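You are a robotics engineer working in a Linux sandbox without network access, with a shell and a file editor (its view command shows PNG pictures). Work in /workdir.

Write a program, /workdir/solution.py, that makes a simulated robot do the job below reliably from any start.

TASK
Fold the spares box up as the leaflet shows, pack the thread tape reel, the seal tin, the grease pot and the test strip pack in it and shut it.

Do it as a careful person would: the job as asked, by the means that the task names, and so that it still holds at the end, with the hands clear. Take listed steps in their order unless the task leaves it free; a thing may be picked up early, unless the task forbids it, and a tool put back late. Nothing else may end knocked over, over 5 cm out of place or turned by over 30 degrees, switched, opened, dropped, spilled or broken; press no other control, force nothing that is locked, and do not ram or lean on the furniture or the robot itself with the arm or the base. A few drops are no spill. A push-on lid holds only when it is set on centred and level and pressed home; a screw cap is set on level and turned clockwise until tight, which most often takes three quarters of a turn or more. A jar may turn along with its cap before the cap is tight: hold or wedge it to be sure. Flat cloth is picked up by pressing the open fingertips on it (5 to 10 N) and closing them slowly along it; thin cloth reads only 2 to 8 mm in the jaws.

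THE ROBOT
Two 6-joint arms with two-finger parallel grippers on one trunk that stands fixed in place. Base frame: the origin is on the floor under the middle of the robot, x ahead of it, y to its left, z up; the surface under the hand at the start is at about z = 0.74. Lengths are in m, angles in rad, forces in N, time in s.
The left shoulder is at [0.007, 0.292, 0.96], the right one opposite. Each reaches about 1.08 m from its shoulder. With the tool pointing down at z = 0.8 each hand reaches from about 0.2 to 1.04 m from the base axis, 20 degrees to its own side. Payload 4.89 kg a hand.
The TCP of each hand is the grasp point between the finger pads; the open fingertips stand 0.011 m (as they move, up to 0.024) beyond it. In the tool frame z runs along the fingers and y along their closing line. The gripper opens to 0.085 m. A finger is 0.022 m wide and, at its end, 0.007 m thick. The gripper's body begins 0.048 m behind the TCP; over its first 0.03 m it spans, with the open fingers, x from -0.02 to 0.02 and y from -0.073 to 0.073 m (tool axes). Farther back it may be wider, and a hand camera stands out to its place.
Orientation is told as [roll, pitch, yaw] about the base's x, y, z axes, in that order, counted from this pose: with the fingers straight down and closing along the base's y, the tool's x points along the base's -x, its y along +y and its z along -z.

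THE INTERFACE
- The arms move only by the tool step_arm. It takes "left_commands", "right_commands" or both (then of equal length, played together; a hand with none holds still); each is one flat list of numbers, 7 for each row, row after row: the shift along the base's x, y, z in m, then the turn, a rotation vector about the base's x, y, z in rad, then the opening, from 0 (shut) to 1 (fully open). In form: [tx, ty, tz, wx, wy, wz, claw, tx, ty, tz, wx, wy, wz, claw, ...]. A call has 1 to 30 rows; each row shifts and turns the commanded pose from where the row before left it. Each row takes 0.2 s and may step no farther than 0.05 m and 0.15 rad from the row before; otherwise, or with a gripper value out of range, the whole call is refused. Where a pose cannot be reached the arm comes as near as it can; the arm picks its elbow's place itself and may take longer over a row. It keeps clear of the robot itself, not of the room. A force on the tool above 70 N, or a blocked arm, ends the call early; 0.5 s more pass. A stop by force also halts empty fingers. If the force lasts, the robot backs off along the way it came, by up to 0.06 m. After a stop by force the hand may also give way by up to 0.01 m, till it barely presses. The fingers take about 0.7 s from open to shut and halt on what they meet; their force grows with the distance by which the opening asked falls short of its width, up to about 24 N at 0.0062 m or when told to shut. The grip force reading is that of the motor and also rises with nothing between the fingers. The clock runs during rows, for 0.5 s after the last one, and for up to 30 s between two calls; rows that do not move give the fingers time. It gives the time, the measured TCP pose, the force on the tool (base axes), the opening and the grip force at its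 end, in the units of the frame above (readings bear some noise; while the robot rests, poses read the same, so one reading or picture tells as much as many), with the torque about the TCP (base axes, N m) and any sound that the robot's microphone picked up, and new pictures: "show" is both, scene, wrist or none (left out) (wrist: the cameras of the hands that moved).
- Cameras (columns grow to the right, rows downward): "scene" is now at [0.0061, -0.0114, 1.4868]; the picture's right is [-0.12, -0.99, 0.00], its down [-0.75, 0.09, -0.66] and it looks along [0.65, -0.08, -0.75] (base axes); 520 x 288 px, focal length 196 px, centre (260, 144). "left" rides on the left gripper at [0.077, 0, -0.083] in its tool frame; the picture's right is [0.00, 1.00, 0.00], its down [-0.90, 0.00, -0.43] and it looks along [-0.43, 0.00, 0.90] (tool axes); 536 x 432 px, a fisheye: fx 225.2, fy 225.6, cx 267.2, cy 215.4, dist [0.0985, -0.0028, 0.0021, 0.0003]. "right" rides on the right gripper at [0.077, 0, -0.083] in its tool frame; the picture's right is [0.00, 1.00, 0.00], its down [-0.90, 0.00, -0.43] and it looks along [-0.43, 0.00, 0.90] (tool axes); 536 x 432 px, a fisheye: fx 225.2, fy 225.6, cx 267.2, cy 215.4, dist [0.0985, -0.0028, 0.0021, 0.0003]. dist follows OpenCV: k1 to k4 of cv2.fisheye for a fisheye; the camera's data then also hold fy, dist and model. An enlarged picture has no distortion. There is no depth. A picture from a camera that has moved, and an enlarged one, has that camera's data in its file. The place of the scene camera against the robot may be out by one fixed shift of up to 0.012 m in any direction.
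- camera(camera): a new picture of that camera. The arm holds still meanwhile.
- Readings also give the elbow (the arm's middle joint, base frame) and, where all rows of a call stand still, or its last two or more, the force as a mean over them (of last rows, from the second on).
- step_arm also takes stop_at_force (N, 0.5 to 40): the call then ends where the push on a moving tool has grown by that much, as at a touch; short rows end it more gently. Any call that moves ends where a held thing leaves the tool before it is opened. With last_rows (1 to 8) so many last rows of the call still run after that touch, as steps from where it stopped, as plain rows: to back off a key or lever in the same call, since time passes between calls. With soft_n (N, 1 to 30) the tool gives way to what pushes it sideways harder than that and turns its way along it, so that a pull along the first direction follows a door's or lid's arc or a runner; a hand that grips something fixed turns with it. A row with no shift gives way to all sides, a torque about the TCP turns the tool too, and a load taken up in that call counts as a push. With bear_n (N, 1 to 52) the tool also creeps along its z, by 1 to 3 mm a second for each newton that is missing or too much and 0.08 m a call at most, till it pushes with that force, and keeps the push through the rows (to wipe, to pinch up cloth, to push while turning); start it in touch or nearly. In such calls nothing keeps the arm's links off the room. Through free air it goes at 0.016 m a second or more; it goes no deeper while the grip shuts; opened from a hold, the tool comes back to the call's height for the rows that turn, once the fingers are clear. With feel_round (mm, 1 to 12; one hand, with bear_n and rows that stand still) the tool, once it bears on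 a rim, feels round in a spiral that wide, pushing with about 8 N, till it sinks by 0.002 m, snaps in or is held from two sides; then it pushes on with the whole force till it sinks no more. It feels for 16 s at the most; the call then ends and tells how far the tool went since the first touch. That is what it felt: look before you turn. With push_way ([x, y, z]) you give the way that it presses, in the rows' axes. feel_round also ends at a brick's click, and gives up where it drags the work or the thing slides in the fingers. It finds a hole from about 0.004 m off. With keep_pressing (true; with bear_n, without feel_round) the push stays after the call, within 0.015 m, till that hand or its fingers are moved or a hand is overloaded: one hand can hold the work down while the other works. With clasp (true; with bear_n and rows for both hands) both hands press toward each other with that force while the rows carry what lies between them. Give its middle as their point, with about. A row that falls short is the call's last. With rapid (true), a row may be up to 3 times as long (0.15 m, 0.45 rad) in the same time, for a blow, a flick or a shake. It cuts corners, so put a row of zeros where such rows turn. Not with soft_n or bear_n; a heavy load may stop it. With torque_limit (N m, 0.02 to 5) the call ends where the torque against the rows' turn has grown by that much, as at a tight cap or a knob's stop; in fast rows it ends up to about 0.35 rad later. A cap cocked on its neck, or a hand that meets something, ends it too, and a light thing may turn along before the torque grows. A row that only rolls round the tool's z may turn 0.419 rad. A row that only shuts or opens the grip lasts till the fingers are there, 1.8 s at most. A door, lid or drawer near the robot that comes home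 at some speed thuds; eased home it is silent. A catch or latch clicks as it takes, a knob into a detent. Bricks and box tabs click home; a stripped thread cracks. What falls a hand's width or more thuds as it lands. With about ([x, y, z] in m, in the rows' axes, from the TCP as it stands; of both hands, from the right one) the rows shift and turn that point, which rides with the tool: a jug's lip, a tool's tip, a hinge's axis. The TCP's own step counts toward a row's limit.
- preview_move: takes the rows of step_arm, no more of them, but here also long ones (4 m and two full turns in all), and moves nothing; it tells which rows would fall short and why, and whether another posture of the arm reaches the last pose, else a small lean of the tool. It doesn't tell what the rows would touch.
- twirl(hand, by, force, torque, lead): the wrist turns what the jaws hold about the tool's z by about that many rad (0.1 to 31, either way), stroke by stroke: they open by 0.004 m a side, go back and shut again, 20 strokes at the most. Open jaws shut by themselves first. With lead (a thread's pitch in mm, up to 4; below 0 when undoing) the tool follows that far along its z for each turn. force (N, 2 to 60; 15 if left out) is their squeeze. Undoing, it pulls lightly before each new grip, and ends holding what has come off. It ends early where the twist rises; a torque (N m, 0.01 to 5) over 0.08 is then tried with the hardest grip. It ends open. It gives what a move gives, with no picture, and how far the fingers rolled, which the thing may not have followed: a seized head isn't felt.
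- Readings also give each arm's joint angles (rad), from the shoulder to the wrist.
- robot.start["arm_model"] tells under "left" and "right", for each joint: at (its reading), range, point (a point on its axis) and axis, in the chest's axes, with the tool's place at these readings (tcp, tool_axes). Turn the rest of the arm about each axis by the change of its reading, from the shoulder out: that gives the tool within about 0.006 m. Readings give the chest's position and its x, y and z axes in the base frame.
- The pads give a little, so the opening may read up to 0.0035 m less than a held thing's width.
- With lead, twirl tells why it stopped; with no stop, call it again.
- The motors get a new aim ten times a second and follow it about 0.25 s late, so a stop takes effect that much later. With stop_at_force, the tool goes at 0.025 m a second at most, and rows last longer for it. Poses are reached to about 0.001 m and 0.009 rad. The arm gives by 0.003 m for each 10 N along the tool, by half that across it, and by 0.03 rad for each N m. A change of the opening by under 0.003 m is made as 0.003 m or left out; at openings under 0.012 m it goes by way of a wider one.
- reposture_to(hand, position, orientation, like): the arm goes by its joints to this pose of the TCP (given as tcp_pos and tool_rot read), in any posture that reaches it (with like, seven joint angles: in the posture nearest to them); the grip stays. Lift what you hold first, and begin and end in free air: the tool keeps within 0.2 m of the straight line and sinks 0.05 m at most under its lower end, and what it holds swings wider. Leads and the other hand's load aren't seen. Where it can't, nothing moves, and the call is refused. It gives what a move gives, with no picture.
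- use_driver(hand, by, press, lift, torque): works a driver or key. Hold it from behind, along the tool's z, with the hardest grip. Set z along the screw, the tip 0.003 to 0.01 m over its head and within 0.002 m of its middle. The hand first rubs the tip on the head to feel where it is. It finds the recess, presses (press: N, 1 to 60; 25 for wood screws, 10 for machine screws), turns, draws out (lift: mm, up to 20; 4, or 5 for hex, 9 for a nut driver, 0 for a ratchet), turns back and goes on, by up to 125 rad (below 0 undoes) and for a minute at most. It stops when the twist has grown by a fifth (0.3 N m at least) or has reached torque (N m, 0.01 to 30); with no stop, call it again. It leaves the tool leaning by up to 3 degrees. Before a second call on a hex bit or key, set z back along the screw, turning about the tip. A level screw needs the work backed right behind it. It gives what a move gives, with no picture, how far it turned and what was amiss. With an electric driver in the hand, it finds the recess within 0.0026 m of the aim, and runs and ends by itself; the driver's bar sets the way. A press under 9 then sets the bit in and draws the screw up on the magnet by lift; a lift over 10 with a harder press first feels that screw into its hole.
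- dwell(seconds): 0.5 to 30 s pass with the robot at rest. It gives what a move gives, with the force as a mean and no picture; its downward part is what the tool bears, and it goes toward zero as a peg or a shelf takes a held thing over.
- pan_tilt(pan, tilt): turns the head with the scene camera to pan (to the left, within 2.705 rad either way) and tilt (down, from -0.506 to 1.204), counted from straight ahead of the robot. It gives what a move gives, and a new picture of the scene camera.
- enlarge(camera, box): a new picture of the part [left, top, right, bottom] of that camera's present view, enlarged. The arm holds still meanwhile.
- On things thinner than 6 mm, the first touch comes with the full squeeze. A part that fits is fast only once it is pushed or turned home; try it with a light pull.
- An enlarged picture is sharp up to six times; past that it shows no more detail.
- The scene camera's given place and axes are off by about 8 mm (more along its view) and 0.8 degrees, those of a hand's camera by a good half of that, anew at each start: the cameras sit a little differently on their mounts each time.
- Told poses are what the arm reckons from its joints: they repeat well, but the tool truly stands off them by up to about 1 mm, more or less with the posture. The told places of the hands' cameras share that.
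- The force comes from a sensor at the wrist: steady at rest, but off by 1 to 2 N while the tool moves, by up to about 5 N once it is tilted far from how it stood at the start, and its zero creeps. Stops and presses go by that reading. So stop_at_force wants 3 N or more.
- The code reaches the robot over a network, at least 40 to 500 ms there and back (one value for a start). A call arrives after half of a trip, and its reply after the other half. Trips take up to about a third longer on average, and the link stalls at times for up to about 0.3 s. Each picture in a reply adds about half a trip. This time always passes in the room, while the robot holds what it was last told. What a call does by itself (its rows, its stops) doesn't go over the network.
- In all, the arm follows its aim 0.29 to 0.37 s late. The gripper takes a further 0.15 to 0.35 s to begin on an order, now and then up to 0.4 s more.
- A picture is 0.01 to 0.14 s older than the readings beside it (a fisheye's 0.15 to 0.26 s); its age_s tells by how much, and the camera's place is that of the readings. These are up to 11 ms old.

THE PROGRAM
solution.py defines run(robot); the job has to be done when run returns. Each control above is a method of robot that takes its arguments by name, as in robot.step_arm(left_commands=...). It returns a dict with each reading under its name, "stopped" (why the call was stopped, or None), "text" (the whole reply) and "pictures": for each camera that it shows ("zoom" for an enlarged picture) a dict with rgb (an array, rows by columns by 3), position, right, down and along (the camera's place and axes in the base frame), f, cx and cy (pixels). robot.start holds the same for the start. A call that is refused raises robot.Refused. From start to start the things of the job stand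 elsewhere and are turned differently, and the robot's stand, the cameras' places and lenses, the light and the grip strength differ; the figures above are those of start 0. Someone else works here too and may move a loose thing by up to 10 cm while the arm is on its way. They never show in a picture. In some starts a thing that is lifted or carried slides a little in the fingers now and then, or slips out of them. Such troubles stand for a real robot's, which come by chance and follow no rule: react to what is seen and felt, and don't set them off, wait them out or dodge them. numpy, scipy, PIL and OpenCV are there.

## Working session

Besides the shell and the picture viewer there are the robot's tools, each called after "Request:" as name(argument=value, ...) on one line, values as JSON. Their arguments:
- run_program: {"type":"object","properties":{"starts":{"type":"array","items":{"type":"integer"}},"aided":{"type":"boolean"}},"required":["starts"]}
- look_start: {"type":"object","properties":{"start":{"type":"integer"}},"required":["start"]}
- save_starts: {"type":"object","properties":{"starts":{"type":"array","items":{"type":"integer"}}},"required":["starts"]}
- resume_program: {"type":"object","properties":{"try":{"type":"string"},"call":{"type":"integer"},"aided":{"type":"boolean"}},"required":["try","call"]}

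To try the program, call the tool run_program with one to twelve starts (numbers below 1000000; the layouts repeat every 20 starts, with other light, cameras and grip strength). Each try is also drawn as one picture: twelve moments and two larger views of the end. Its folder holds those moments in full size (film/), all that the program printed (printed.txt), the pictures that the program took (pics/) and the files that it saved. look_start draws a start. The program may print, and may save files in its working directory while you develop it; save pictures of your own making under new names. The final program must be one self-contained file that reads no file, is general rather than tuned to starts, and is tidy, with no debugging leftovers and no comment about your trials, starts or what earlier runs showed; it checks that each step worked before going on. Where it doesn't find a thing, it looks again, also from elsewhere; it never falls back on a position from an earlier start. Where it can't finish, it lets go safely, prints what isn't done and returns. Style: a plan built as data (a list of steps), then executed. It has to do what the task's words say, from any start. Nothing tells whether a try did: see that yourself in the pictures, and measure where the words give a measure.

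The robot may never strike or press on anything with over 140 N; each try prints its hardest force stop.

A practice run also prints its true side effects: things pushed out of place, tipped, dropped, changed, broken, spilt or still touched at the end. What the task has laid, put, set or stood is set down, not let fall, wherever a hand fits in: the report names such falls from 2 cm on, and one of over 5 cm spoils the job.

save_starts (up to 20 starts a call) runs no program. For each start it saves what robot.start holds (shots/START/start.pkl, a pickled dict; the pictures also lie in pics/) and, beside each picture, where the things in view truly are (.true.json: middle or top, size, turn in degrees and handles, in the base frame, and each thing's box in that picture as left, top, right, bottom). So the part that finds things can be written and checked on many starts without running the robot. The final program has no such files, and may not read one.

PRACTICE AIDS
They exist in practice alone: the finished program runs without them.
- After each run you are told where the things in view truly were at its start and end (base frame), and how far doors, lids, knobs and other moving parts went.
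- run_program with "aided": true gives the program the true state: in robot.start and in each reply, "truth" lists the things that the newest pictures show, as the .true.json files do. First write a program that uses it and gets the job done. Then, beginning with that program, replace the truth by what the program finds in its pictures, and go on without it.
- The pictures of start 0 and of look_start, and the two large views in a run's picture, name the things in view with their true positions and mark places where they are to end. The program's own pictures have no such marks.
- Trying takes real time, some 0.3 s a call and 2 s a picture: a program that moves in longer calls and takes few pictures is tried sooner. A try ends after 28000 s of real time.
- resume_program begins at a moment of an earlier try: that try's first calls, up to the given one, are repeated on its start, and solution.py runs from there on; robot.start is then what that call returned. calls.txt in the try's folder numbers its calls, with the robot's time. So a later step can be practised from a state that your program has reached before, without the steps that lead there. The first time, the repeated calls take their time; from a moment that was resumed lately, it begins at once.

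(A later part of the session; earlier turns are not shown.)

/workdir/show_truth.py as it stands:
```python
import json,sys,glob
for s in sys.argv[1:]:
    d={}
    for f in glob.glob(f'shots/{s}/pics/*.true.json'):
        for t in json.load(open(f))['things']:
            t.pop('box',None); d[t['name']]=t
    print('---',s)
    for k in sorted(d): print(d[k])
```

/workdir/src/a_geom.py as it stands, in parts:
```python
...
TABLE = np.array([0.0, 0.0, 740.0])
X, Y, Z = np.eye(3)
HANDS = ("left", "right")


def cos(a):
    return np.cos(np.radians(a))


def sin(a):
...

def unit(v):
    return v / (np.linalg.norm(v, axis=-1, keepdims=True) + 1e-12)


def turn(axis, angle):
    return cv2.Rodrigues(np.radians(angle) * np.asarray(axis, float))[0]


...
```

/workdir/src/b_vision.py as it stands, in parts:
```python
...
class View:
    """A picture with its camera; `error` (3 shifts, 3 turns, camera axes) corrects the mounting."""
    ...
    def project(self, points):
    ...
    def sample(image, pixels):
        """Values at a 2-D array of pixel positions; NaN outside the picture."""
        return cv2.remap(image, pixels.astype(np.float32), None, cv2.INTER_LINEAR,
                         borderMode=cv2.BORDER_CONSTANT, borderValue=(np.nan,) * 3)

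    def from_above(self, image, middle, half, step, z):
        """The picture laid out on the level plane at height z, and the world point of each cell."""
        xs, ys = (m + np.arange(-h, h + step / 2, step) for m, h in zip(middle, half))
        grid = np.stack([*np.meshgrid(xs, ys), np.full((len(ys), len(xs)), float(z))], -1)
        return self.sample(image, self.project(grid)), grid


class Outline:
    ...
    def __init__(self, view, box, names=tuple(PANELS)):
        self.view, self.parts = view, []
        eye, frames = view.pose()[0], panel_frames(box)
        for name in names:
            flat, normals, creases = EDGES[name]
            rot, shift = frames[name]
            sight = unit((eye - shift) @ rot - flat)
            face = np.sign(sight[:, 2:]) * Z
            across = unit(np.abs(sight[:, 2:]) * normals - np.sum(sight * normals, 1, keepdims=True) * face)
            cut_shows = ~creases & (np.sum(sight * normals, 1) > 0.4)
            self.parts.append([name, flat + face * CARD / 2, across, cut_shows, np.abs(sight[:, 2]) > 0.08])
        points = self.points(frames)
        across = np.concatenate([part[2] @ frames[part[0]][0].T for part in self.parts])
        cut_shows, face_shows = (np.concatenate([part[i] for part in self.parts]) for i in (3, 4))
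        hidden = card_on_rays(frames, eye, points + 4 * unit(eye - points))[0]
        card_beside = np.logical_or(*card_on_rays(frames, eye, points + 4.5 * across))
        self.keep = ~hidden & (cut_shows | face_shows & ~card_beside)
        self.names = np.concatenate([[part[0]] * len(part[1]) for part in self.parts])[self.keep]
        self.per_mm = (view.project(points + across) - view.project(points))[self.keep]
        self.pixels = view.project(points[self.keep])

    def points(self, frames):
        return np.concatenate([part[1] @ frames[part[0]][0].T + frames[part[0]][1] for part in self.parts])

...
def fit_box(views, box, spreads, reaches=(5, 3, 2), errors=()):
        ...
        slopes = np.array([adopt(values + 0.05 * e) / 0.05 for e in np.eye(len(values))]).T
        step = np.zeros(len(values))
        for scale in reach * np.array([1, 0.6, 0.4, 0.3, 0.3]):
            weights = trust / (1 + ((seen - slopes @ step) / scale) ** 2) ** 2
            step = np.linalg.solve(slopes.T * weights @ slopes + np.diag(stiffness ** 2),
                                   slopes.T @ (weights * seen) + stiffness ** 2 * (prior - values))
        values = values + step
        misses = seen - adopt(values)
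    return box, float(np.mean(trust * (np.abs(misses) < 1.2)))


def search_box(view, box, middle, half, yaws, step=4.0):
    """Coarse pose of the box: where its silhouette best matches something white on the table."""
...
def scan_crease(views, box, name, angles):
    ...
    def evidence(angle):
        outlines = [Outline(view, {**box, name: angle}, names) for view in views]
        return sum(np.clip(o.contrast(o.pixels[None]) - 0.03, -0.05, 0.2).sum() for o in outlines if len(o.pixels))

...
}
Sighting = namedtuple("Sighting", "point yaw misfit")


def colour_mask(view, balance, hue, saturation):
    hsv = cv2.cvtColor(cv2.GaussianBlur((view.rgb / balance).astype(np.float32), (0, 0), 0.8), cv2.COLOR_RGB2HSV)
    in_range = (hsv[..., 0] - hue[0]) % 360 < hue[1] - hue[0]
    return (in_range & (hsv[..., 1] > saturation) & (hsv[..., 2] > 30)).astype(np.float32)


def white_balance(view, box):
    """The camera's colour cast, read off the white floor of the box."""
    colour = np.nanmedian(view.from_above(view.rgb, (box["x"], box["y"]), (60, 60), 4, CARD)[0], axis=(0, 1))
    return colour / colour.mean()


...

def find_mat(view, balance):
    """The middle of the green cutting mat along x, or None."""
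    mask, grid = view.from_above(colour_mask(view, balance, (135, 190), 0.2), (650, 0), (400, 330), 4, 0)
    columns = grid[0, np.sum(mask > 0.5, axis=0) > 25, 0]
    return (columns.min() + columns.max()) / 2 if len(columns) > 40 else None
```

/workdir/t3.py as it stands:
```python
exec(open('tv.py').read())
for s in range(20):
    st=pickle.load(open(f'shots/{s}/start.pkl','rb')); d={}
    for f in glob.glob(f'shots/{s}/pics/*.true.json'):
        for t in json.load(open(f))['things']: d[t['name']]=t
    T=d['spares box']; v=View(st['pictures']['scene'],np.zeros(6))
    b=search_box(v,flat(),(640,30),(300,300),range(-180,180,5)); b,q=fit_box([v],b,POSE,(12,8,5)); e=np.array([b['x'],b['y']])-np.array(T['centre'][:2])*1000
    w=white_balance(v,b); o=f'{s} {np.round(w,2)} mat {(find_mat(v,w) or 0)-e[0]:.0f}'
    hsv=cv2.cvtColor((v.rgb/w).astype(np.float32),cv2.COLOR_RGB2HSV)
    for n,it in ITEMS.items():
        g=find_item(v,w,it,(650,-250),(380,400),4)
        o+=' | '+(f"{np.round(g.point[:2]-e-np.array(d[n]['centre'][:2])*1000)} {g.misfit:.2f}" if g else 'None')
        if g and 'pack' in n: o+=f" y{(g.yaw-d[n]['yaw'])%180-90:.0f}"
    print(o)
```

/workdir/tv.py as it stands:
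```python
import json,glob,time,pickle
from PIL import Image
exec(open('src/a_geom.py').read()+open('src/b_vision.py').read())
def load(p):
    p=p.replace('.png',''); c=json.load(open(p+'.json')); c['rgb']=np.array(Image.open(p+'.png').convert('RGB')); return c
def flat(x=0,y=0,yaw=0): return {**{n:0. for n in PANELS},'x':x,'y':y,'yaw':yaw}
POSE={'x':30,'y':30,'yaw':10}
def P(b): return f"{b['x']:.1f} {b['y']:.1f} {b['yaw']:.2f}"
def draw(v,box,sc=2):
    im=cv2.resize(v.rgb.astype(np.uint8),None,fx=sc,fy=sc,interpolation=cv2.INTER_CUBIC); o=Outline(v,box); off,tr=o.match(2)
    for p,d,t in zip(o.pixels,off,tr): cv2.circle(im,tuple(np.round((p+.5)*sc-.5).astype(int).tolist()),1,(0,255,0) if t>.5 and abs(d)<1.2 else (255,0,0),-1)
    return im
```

View /workdir/v/a.png

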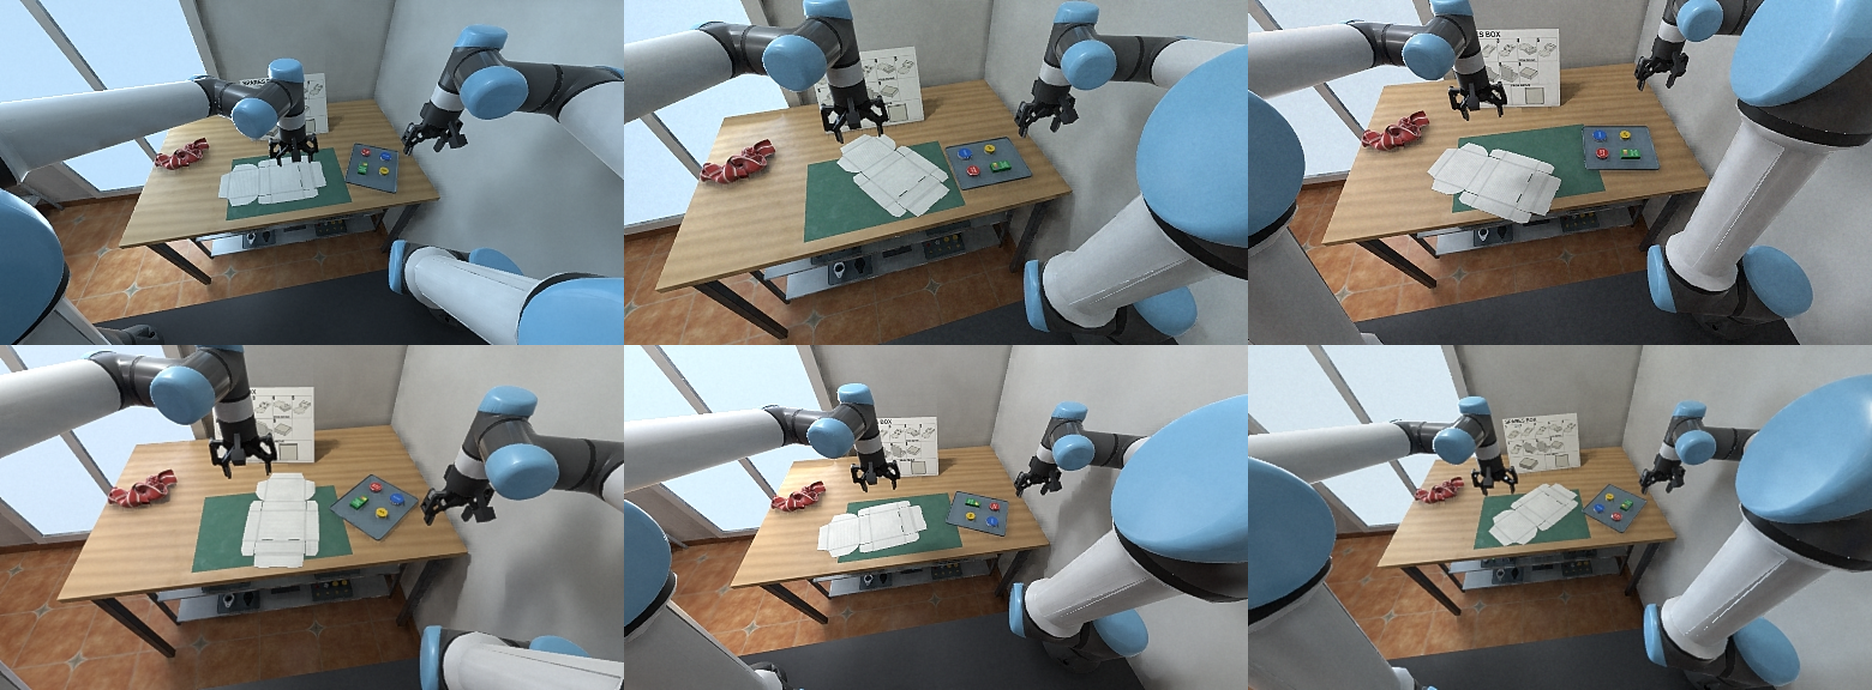

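```bash
cd /workdir && cat > t4.py <<'EOF'
exec(open('tv.py').read())
for s in (0,1,9,6,11,5,14):
    st=pickle.load(open(f'shots/{s}/start.pkl','rb')); v=View(st['pictures']['scene'],np.zeros(6))
    b=search_box(v,flat(),(640,30),(300,300),range(-180,180,5)); w=white_balance(v,b)
    im,grid=v.from_above(cv2.GaussianBlur((v.rgb/w).astype(np.float32),(0,0),.8),(620,0),(250,300),4,0)
    hsv=cv2.cvtColor(np.nan_to_num(im),cv2.COLOR_RGB2HSV); m=(hsv[...,0]>90)&(hsv[...,0]<200)&(hsv[...,1]>.15)&(hsv[...,2]>30)
    print(s,m.sum(),np.percentile(hsv[m],(5,50,95),axis=0).T.round(2).tolist())
EOF
python3 t4.py; python3 show_truth.py 9 | head -30 | cut -c1-220
```

```text
0 4961 [[155.57, 163.15, 173.01], [0.21, 0.31, 0.34], [68.21, 91.76, 119.32]]
1 5005 [[152.34, 163.42, 167.3], [0.19, 0.31, 0.34], [81.1, 108.05, 118.2]]
9 3917 [[136.84, 162.08, 166.43], [0.17, 0.31, 0.34], [74.16, 84.55, 102.91]]
6 4450 [[158.56, 166.12, 168.92], [0.21, 0.33, 0.35], [67.68, 103.21, 121.72]]
11 4177 [[133.03, 160.13, 182.51], [0.17, 0.29, 0.33], [92.97, 115.67, 133.28]]
5 4887 [[151.27, 162.81, 168.15], [0.2, 0.3, 0.33], [81.34, 107.41, 119.25]]
14 3566 [[141.36, 160.93, 185.64], [0.19, 0.3, 0.34], [73.43, 102.42, 121.8]]
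--- 9
{'name': 'grease pot', 'centre': [0.577, -0.445, 0.753], 'size': [0.04, 0.04, 0.019], 'yaw': 63.0, 'tilt': 0, 'foot_top_z': [0.744, 0.763]}
{'name': 'seal tin', 'centre': [0.709, -0.404, 0.753], 'size': [0.046, 0.046, 0.018], 'yaw': 63.0, 'tilt': 0, 'foot_top_z': [0.744, 0.762]}
{'name': 'spares box', 'centre': [0.627, 0.001, 0.741], 'size': [0.163, 0.143, 0.003], 'yaw': 0.0, 'tilt': 0, 'foot_top_z': [0.74, 0.743]}
{'name': 'spares box back wall', 'centre': [0.628, 0.096, 0.741], 'moves': 'turns', 'axis': [1.0, 0.0, 0.0], 'pivot': [0.627, 0.072, 0.741], 'now': -0.0, 'shut_open': [90.0, 0.0]}
{'name': 'spares box front wall', 'centre': [0.627, -0.095, 0.741], 'moves': 'turns', 'axis': [-1.0, 0.0, 0.0], 'pivot': [0.627, -0.071, 0.741], 'now': -0.0, 'shut_open': [90.0, 0.0]}
{'name': 'spares box inner wall', 'centre': [0.626, -0.148, 0.741], 'handles': [[0.626, -0.163, 0.741]], 'moves': 'turns', 'axis': [-1.0, 0.0, 0.0], 'pivot': [0.627, -0.125, 0.741], 'now': 0.0, 'shut_open': [90.0, 0.0]}
{'name': 'spares box inside', 'top': [0.627, 0.002, 0.743], 'size': [0.136, 0.106], 'yaw': 0.0}
{'name': 'spares box left back ear', 'centre': [0.523, 0.096, 0.741], 'handles': [[0.532, 0.116, 0.741]], 'moves': 'turns', 'axis': [1.0, 0.0, 0.0], 'pivot': [0.522, 0.069, 0.741], 'now': 0.0, 'shut_open': [90.0, 0.0]}
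{'name': 'spares box left front ear', 'centre': [0.522, -0.096, 0.741], 'handles': [[0.531, -0.119, 0.741]], 'moves': 'turns', 'axis': [-1.0, 0.0, 0.0], 'pivot': [0.521, -0.067, 0.741], 'now': -0.0, 'shut_open': [90.0, 0
{'name': 'spares box left lid wing', 'centre': [0.533, 0.189, 0.741], 'handles': [[0.52, 0.2, 0.741]], 'moves': 'turns', 'axis': [0.0, 1.0, 0.0], 'pivot': [0.551, 0.186, 0.741], 'now': 0.0, 'shut_open': [90.0, 0.0]}
{'name': 'spares box left side', 'centre': [0.522, 0.001, 0.741], 'moves': 'turns', 'axis': [0.0, 1.0, 0.0], 'pivot': [0.546, 0.001, 0.741], 'now': -0.0, 'shut_open': [90.0, 0.0]}
{'name': 'spares box right front ear', 'centre': [0.732, -0.097, 0.741], 'handles': [[0.727, -0.12, 0.741]], 'moves': 'turns', 'axis': [-1.0, 0.0, 0.0], 'pivot': [0.733, -0.068, 0.741], 'now': -0.0, 'shut_open': [90.0, 0
{'name': 'spares box right side', 'centre': [0.732, 0.0, 0.741], 'moves': 'turns', 'axis': [0.0, -1.0, 0.0], 'pivot': [0.709, 0.0, 0.741], 'now': -0.0, 'shut_open': [90.0, 0.0]}
{'name': 'spares box wall top', 'centre': [0.627, -0.121, 0.741], 'moves': 'turns', 'axis': [-1.0, 0.0, 0.0], 'pivot': [0.627, -0.118, 0.741], 'now': -0.0, 'shut_open': [90.0, 0.0]}
{'name': 'test strip pack', 'centre': [0.615, -0.357, 0.752], 'size': [0.036, 0.07, 0.017], 'yaw': 63.0, 'tilt': 0, 'foot_top_z': [0.744, 0.761]}
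{'name': 'thread tape reel', 'centre': [0.667, -0.489, 0.752], 'size': [0.052, 0.052, 0.017], 'yaw': 63.0, 'tilt': 0, 'foot_top_z': [0.744, 0.761]}
```

```bash
cd /workdir && cat runs/033*/printed.txt | cut -c1-250 | tail -n +15;  cat runs/034*/printed.txt | cut -c1-230 | head -8; cat runs/040*/printed.txt | cut -c1-230; ls v pics | head -60
```

```text
   | stops so far: 1, the hardest at 70 N
   | stopped in row 6 (left hand): the force on the tool passed its limit at 70 N (the readings are from after the stop); the commanded pose is now the measured one
under t300 L[1.1,263.9,4.4] F[-0.6,0.2,1.9] LS=89 RS=89 LFE=90 LBE=78 RBE=79 FW=89 WT=84 IW=95 BW=3 LID=1 LW=94 RW=92 FL=102 box[0,-1,1] 0 tilt0
   | stops so far: 1, the hardest at 70 N
up t306 L[-0.2,61.3,144.1] F[-0.5,2.0,2.1] LS=89 RS=89 LFE=90 LBE=77 RBE=79 FW=89 WT=84 IW=95 BW=14 LID=85 LW=94 RW=92 FL=102 box[0,-38,1] 0 tilt0
   | stops so far: 1, the hardest at 70 N
rel t309 L[-0.1,271.5,95.7] F[-0.3,0.5,2.3] LS=89 RS=89 LFE=90 LBE=77 RBE=79 FW=89 WT=84 IW=95 BW=3 LID=41 LW=94 RW=92 FL=102 box[0,-38,1] 0 tilt0
grip 3.2 t297 L[-75.9,186.3,16.7] F[-0.2,0.6,1.5] LS=89 RS=89 LBE=78 RBE=79 FW=89 WT=84 IW=95 LW=92 FL=102 box[0,0,1] 0 tilt0
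50 t302 L[-74.8,131.8,100.6] F[2.5,-3.9,-9.2] LS=88 RS=88 LBE=85 FW=90 WT=74 IW=105 BW=48 LID=5 LW=93 FL=102 box[0,0,1] -1 tilt0
let go t309 L[-72.3,181.3,124.2] F[-0.7,0.2,0.5] LS=88 RS=88 LBE=78 RBE=79 FW=90 WT=74 IW=105 BW=19 LW=92 FL=102 box[0,0,1] -1 tilt0
under t312 L[0.6,246.3,33.5] F[0.2,0.7,2.6] LS=88 RS=88 LBE=78 RBE=79 FW=90 WT=74 IW=105 BW=19 LID=2 FL=102 box[0,0,1] -1 tilt0
up t317 L[0.2,62.0,156.6] F[-0.8,0.7,1.4] LS=88 RS=88 LBE=78 RBE=79 FW=90 WT=74 IW=105 BW=17 LID=30 FL=102 box[0,0,1] -1 tilt0
rel t321 L[1.1,250.0,82.5] F[0.0,0.0,2.1] LS=88 RS=88 LBE=78 RBE=79 FW=90 WT=74 IW=105 BW=14 LID=22 FL=83 box[0,0,1] -1 tilt0
stop t324 L[1.4,250.2,82.5] F[-0.1,0.1,2.4] R[0.5,-85.5,29.9] F[-0.1,-0.3,1.6] LS=88 RS=88 RBE=79 FW=90 WT=74 IW=105 LID=22 LW=92 RW=92 FL=83 box[-1,-1,1] -1 tilt0
bw t329 L[2.7,80.2,92.0] F[-0.6,11.1,16.4] R[0.6,-87.7,30.1] F[-0.2,-5.7,0.2] LBE=122 RBE=123 FW=90 WT=74 IW=105 BW=31 LID=83 LW=93 RW=93 FL=103 box[0,-9,1] -1 tilt0
corner v30 F[-1.5 -5.9 17.2] hand 66.2 t10 box[2,58,2] -1 tilt0
corner v240 F[-0.4  7.6 16.6] hand -68.8 t17 box[3,-62,2] 0 tilt0
corner hard v120 F[ -0.9 -11.7  29.7] hand 63.8 t24 box[1,59,2] -1 tilt0
flat v120 F[ 0.1  6.  13.4] hand -68.7 t32 box[2,-59,2] 0 tilt0
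xedge v120 F[-0.  -5.5 16.5] hand 66.8 t39 box[1,58,2] -1 tilt0
yedge v120 F[-0.8  6.  13.9] hand -67.7 t47 box[2,-62,2] 0 tilt0
   (left tool)
open v120 F[-0.3 -3.4 11.7] hand 68.2 t56 box[1,51,2] -1 tilt0
   (left tool)
   (left tool)
open lean v120 F[-0.1  7.9 19.2] hand -67.3 t67 box[1,-59,2] 1 tilt0
ajar v120 F[-0.7 -0.2  4. ] hand 68.0 t75 box[0,24,2] -1 tilt0
pics:

v:
a.png
l0.png
leaf.png
med.npy
ortho.png
scenes0.png
scenes1.png
```

View /workdir/v/leaf.png

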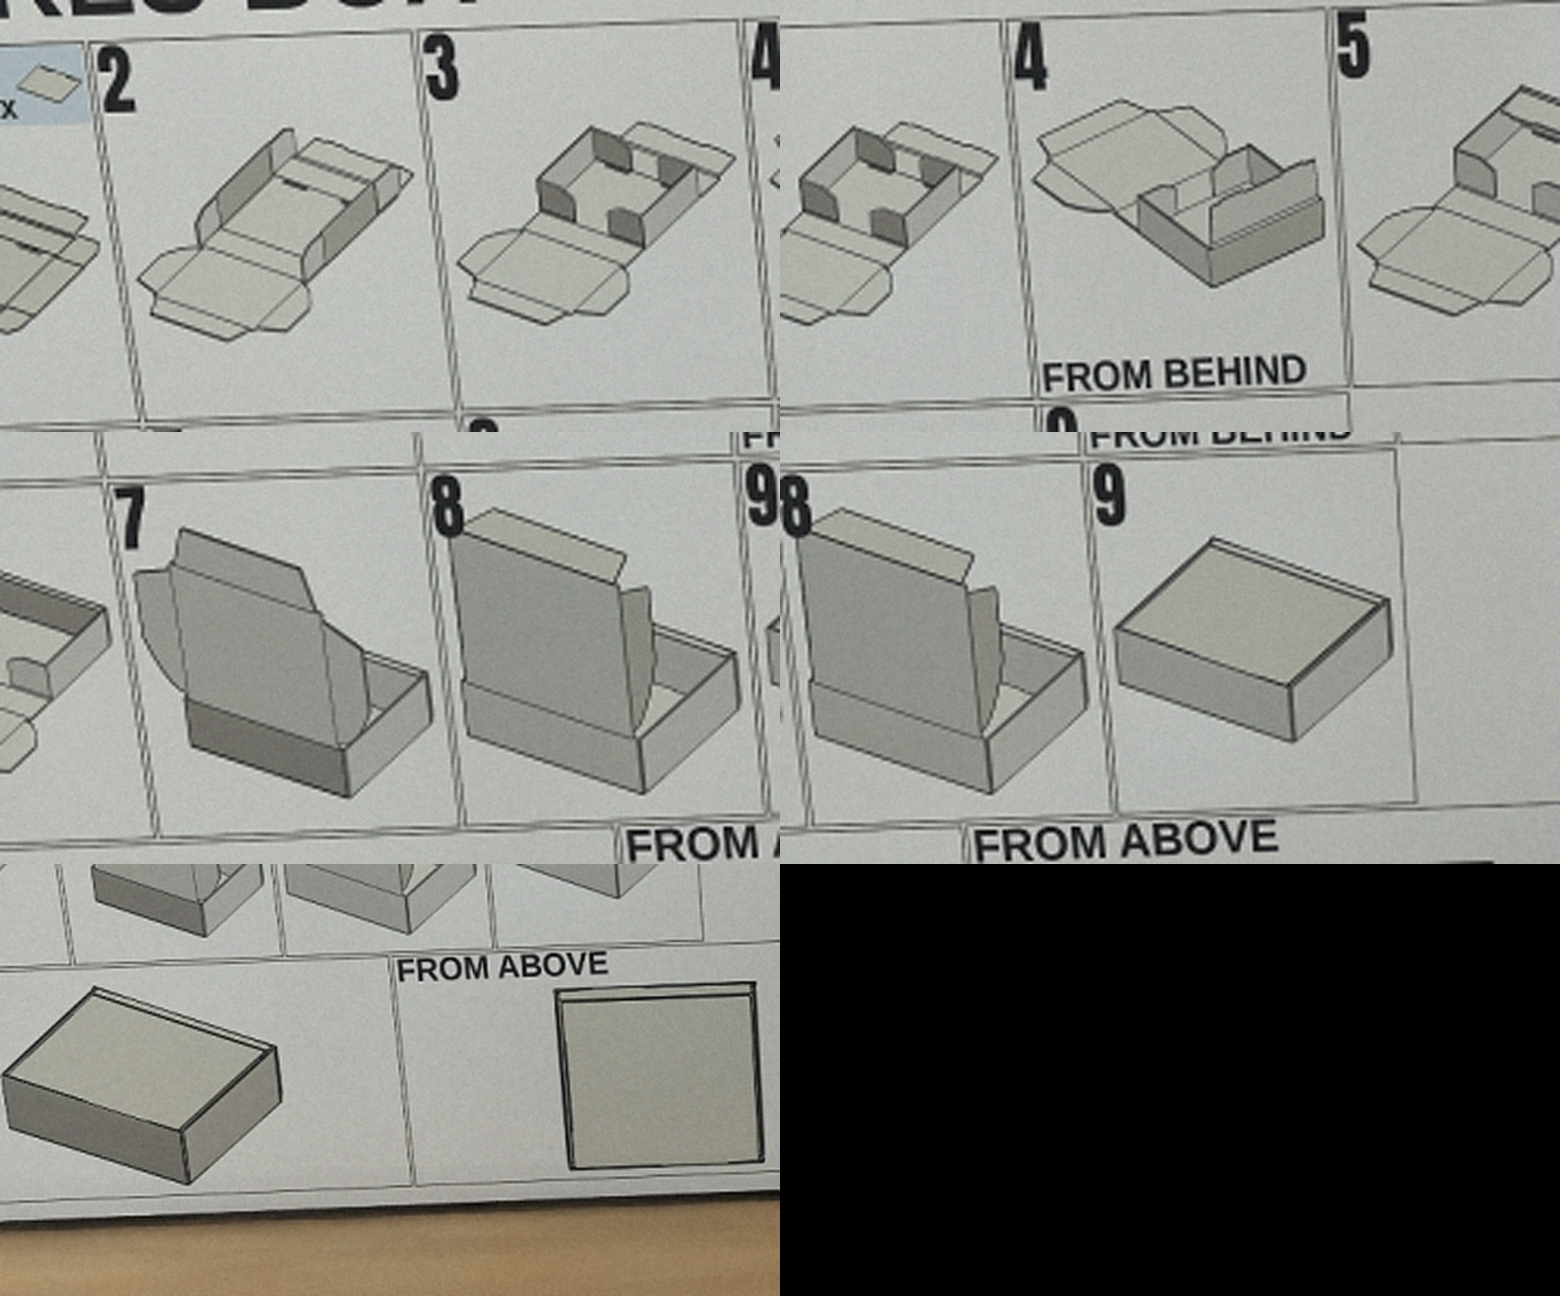

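```bash
cd /workdir
cat runs/039_start5/printed.txt | cut -c1-200; ls runs/039_start5 runs/039_start5/pics
```

```text
press t7 L[905.3,5.0,4.5] F[-2.9,1.7,11.6] R[614.1,-41.0,4.2] F[-2.2,-1.2,14.1] box[708,-26,1] -81 tilt0
moved t8 L[847.4,56.8,4.7] F[2.2,-3.6,11.5] R[557.0,12.6,4.3] F[5.2,-3.3,12.8] box[659,20,2] -81 tilt0
turned t11 L[709.2,178.1,4.6] F[5.6,-1.0,12.6] R[704.7,-116.1,4.0] F[-6.4,0.7,14.7] box[697,0,2] -25 tilt0
goal [ 0.706 -0.021  0.74 ]
a t14 box[-9,21,2] -25 tilt0
b t18 box[-9,21,2] -25 tilt0
runs/039_start5:
calls.txt
film
film.png
pics
printed.txt
solution.py

runs/039_start5/pics:
000_left.json
000_left.png
000_right.json
000_right.png
000_scene.json
000_scene.png
001_left.json
001_left.png
001_right.json
001_right.png
001_scene.json
001_scene.png
008_left.json
008_left.png
008_right.json
008_right.png
009_left.json
009_left.png
009_right.json
009_right.png
011_zoom.json
011_zoom.png
```

```bash
cd /workdir && python3 - <<'EOF'
import json,glob
names={}
for s in range(20):
    for f in glob.glob(f'shots/{s}/pics/*.true.json'):
        for t in json.load(open(f))['things']:
            if 'foot_top_z' in t: names.setdefault(t['name'],set()).add((tuple(t.get('size',())),tuple(t['foot_top_z'])))
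for k,v in names.items(): print(k,list(v)[:4],len(v))
import pickle
for s in range(0,20,3):
    st=pickle.load(open(f'shots/{s}/start.pkl','rb')); print(s,st['left_tcp_pos'],st['right_tcp_pos'],st['left_tool_rot'],st['pictures']['scene']['rgb'].shape,round(st['pictures']['scene']['f']))
EOF
head -5 runs/040_start9/calls.txt | cut -c1-200; tail -3 runs/039_start5/calls.txt | cut -c1-200
```

```text
spares box [((0.163, 0.143, 0.003), (0.74, 0.743))] 1
thread tape reel [((0.052, 0.052, 0.017), (0.744, 0.761))] 1
seal tin [((0.046, 0.046, 0.018), (0.744, 0.762))] 1
grease pot [((0.04, 0.04, 0.019), (0.744, 0.763))] 1
test strip pack [((0.036, 0.07, 0.017), (0.744, 0.761))] 1
goods tray [((0.225, 0.27, 0.011), (0.74, 0.751))] 1
0 [0.6462, 0.0332, 0.994] [0.5513, -0.4819, 1.0168] [0.0, -0.002, 0.002] (288, 520, 3) 196
3 [0.5604, 0.017, 1.0501] [0.4902, -0.439, 1.0204] [0.0, 0.0, 0.002] (288, 520, 3) 234
6 [0.5591, 0.0421, 1.0607] [0.4734, -0.412, 0.9776] [0.0, -0.002, 0.002] (288, 520, 3) 226
9 [0.4721, -0.0401, 1.002] [0.3894, -0.4031, 1.0696] [0.0, 0.0, 0.0] (288, 520, 3) 177
12 [0.5562, 0.0694, 1.0657] [0.4034, -0.3899, 0.9969] [0.0, 0.0, 0.002] (288, 520, 3) 233
15 [0.5542, 0.0818, 1.0178] [0.4965, -0.4475, 0.9739] [0.0, 0.0, 0.0] (288, 520, 3) 172
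18 [0.5472, 0.1224, 1.043] [0.4045, -0.3883, 0.977] [0.0, 0.0, 0.002] (288, 520, 3) 214
1 2.9 s step_arm
2 4.7 s step_arm
3 8.5 s step_arm
4 10.1 s step_arm
5 12.0 s step_arm
7 14.3 s step_arm
8 18.5 s step_arm
9 18.8 s enlarge
```

```bash
cd /workdir && python3 - <<'EOF'
p='src/b_vision.py'; s=open(p).read()
s=s.replace('''        self.keep = ~hidden & (cut_shows | face_shows & ~card_beside)
        self.names = np.concatenate([[part[0]] * len(part[1]) for part in self.parts])[self.keep]
        self.per_mm = (view.project(points + across) - view.project(points))[self.keep]
        self.pixels = view.project(points[self.keep])
''','''        pixels = view.project(points)
        per_mm = view.project(points + across) - pixels
        in_picture = np.all((pixels > 3) & (pixels < np.array(view.white.shape[::-1]) - 4), axis=1)
        sharp = np.linalg.norm(per_mm, axis=1) > 0.2
        self.keep = in_picture & sharp & ~hidden & (cut_shows | face_shows & ~card_beside)
        self.pixels, self.per_mm = pixels[self.keep], per_mm[self.keep]
''')
s=s.replace('''        """Values at a 2-D array of pixel positions; NaN outside the picture."""
''','''        """Values at a 2-D array of pixel positions; NaN outside the picture."""
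        if not pixels.size:
            return np.zeros(pixels.shape[:2])
''')
s=s.replace("return box, float(np.mean(trust * (np.abs(misses) < 1.2)))","return box, np.sum(trust * (np.abs(misses) < 1.2)) / max(len(trust), 1)")
s=s.replace(" for o in outlines if len(o.pixels))"," for o in outlines)")
i=s.index('def find_mat')
s=s[:i]+'''def find_mat(view, balance):
    """The middle of the green cutting mat along x, or None."""
    mask, grid = view.from_above(colour_mask(view, balance, (148, 178), 0.2), (650, 0), (400, 330), 4, 0)
    green = np.minimum(np.sum(mask > 0.5, axis=0), 25) / 25
    cover = np.convolve(green, np.ones(MAT_DEPTH // 4), "same") / (MAT_DEPTH // 4)
    return grid[0, np.argmax(cover), 0] if cover.max() > 0.45 else None


class Eyes:
    """Takes pictures, and keeps each camera's mounting error."""

    def __init__(self, robot):
        self.robot = robot
        self.errors = {camera: np.zeros(6) for camera in ("scene", *HANDS)}
        self.overview = self.view("scene")

    def view(self, camera):
        return View(self.robot.camera(camera=camera)["pictures"][camera], self.errors[camera])

    def close_up(self, point, half_width):
        """The scene camera's enlarged picture of the surroundings of a world point."""
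        size = np.array(self.overview.white.shape[::-1])
        half = self.overview.data["f"] * half_width / np.linalg.norm(point - self.overview.told_eye) * size / size[0]
        middle = np.clip(self.overview.project(point), half, size - half)
        part = [int(edge) for edge in (*(middle - half), *(middle + half))]
        return View(self.robot.enlarge(camera="scene", box=part)["pictures"]["zoom"], self.errors["scene"])
'''
s=s.replace('Sighting = namedtuple("Sighting", "point yaw misfit")','Sighting = namedtuple("Sighting", "point yaw misfit")\nMAT_DEPTH = 345')
open(p,'w').write(s)
p='src/a_geom.py'; s=open(p).read()
s=s.replace('''def unit(v):''','''def wrap(angle, period=360):
    return (angle + period / 2) % period - period / 2


def unit(v):''')
s=s.replace('''HANDS = ("left", "right")
''','''HANDS = ("left", "right")
SIDE = {"left": 1, "right": -1}


class Trouble(Exception):
    """A step did not work out."""
''')
open(p,'w').write(s)
EOF
cat > src/c_arms.py <<'EOF'

# ------------------------------------------------------------------------------ moving

TIP = 24.0
FINGER = 11.0
FULL_OPENING = 85.0
ROW_TIME = 0.2
SHOULDER = 290.0


def pose(point, lean=(0, 0), spin=0.0, opening=0.0):
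    """A hand: where its shut fingertips would be, its lean along x and y, its spin and its opening."""
    return np.array([*point, *lean[:2], spin, opening], float)


def shifted(p, shift):
    return p + pose(shift)


def turned(p, yaw):
    rot = turn(Z, yaw)
    return pose(rot @ p[:3], rot[:2, :2] @ p[3:5], p[5] + yaw, p[6])


def leaning(lean):
    return turn((-lean[1], lean[0], 0), 1)


def attitude(p):
    return leaning(p[3:5]) @ turn(Z, p[5])


def shortening(opening):
    """How far the fingertips draw back as the jaws open."""
    return 0.942 * (57.0 - np.sqrt(57.15 ** 2 - (opening / 2 - 5.1) ** 2))


def command_row(a, b):
    """The row of step_arm that leads from one pose to the next."""
    shift = b[:3] - a[:3] + TIP * (attitude(b) - attitude(a))[:, 2]
    rotation = Rotation.from_matrix(attitude(b) @ attitude(a).T).as_rotvec()
    return [float(v) for v in (*shift / 1000, *rotation, b[6] / FULL_OPENING)]


def between(start, end, speed, rate):
    """Evenly spaced pairs of poses that lead both hands from `start` to `end`."""
    change = end - start
    seconds = max(np.linalg.norm(change[:, :3], axis=1).max() / speed,
                  *(np.degrees(Rotation.from_matrix(attitude(b) @ attitude(a).T).magnitude()) * 100 / rate
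                    for part in (0, 0.5, 1) for a, b in zip(start + part * change, start + (part + 0.01) * change)))
    count = max(1, int(np.ceil(seconds / ROW_TIME - 1e-6)))
    pairs = np.linspace(start, end, count + 1)[1:]
    pairs[..., 6] = end[:, 6]
    return list(pairs)


class Arms:
    """Leads both hands through world poses."""

    def __init__(self, robot):
        self.robot, self.reply, self.clicks = robot, robot.start, 0
        self.aims = np.array([pose((0, 0, 0), opening=FULL_OPENING)] * 2)
        self.aims = np.array([self.measured(hand) for hand in HANDS])

    def aim(self, hand):
        return self.aims[HANDS.index(hand)]

    def measured(self, hand):
        rot = Rotation.from_euler("xyz", self.reply[hand + "_tool_rot"]).as_matrix()
        up, aim = rot[:, 2], self.aim(hand)
        lean = unit(up[:2]) * np.degrees(np.arctan2(np.hypot(*up[:2]), up[2]))
        spun = leaning(lean).T @ rot
        spin = aim[5] + wrap(np.degrees(np.arctan2(spun[1, 0], spun[0, 0])) - aim[5])
        return pose(1000 * np.array(self.reply[hand + "_tcp_pos"]) - TABLE - TIP * up, lean, spin, aim[6])

    def opening(self, hand):
        return 1000 * self.reply[hand + "_opening"]

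    def follow(self, paths, speed=200, rate=40, wait=0.0, **options):
        """Play each hand's list of poses. Tells whether a touch that was asked for ended it early."""
        pairs = [self.aims]
        for i in range(max(map(len, paths.values()))):
            end = [paths[hand][:i + 1][-1] if hand in paths else self.aim(hand) for hand in HANDS]
            pairs += between(pairs[-1], np.array(end), speed, rate)
        pairs = pairs[1:] + pairs[-1:] * round(wait / ROW_TIME)
        while pairs:
            batch = [self.aims] + pairs[:30]
            commands = {hand + "_commands": [v for a, b in zip(batch, batch[1:]) for v in command_row(a[k], b[k])]
                        for k, hand in enumerate(HANDS)}
            self.reply = self.robot.step_arm(**commands, **options)
            self.clicks += sum(line.count("click") for line in re.findall(r"heard:.*", self.reply["text"]))
            stop = self.reply["stopped"]
            if not stop:
                self.aims, pairs = batch[-1], pairs[30:]
                continue
            # A stop makes the measured poses the commanded ones.
            row = re.search(r"stopped in row (\d+)", self.reply["text"])
            done = min(int(row[1]) if row else 1, len(batch) - 1)
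            self.aims = batch[done]
            self.aims = np.array([self.measured(hand) for hand in HANDS])
            if "held thing" in stop:
                # Card that slides off an open finger is reported like this too, so the caller judges.
                pairs = between(self.aims, batch[done], 200, 40) + pairs[done:]
            elif "stop_at_force" in options:
                return True
            else:
                raise Trouble(f"the arm was stopped ({stop})")
        return False

EOF
python3 t3.py | cut -c1-32 | tr '\n' ' '
```

```text
0 [0.93 1.   1.07] mat 624 | [-5 1 [0.92 1.01 1.06] mat 577 | [-4 2 [0.97 1.01 1.02] mat 612 | [-3 3 [0.96 1.02 1.02] mat 665 | [5. 4 [1.   1.03 0.98] mat 606 | [-3 5 [1.01 1.03 0.97] mat 711 | [5. 6 [0.95 1.   1.05] mat 522 | [19 7 [0.98 1.01 1.01] mat 617 | [-1 8 [0.97 1.02 1.01] mat 560 | [-5 9 [0.91 1.02 1.07] mat 623 | [ 4 10 [0.97 1.01 1.01] mat 564 | [3 11 [1.04 1.01 0.95] mat 680 | [- 12 [1.   1.01 0.99] mat 662 | [1 13 [0.99 1.02 1.  ] mat 701 | [- 14 [1.01 1.01 0.97] mat 505 | [- 15 [0.99 1.01 1.  ] mat 615 | [- 16 [0.97 1.02 1.01] mat 669 | [1 17 [1.   1.01 0.99] mat 707 | [- 18 [0.96 1.02 1.02] mat 663 | [- 19 [0.94 1.02 1.04] mat 603 | [- 
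```

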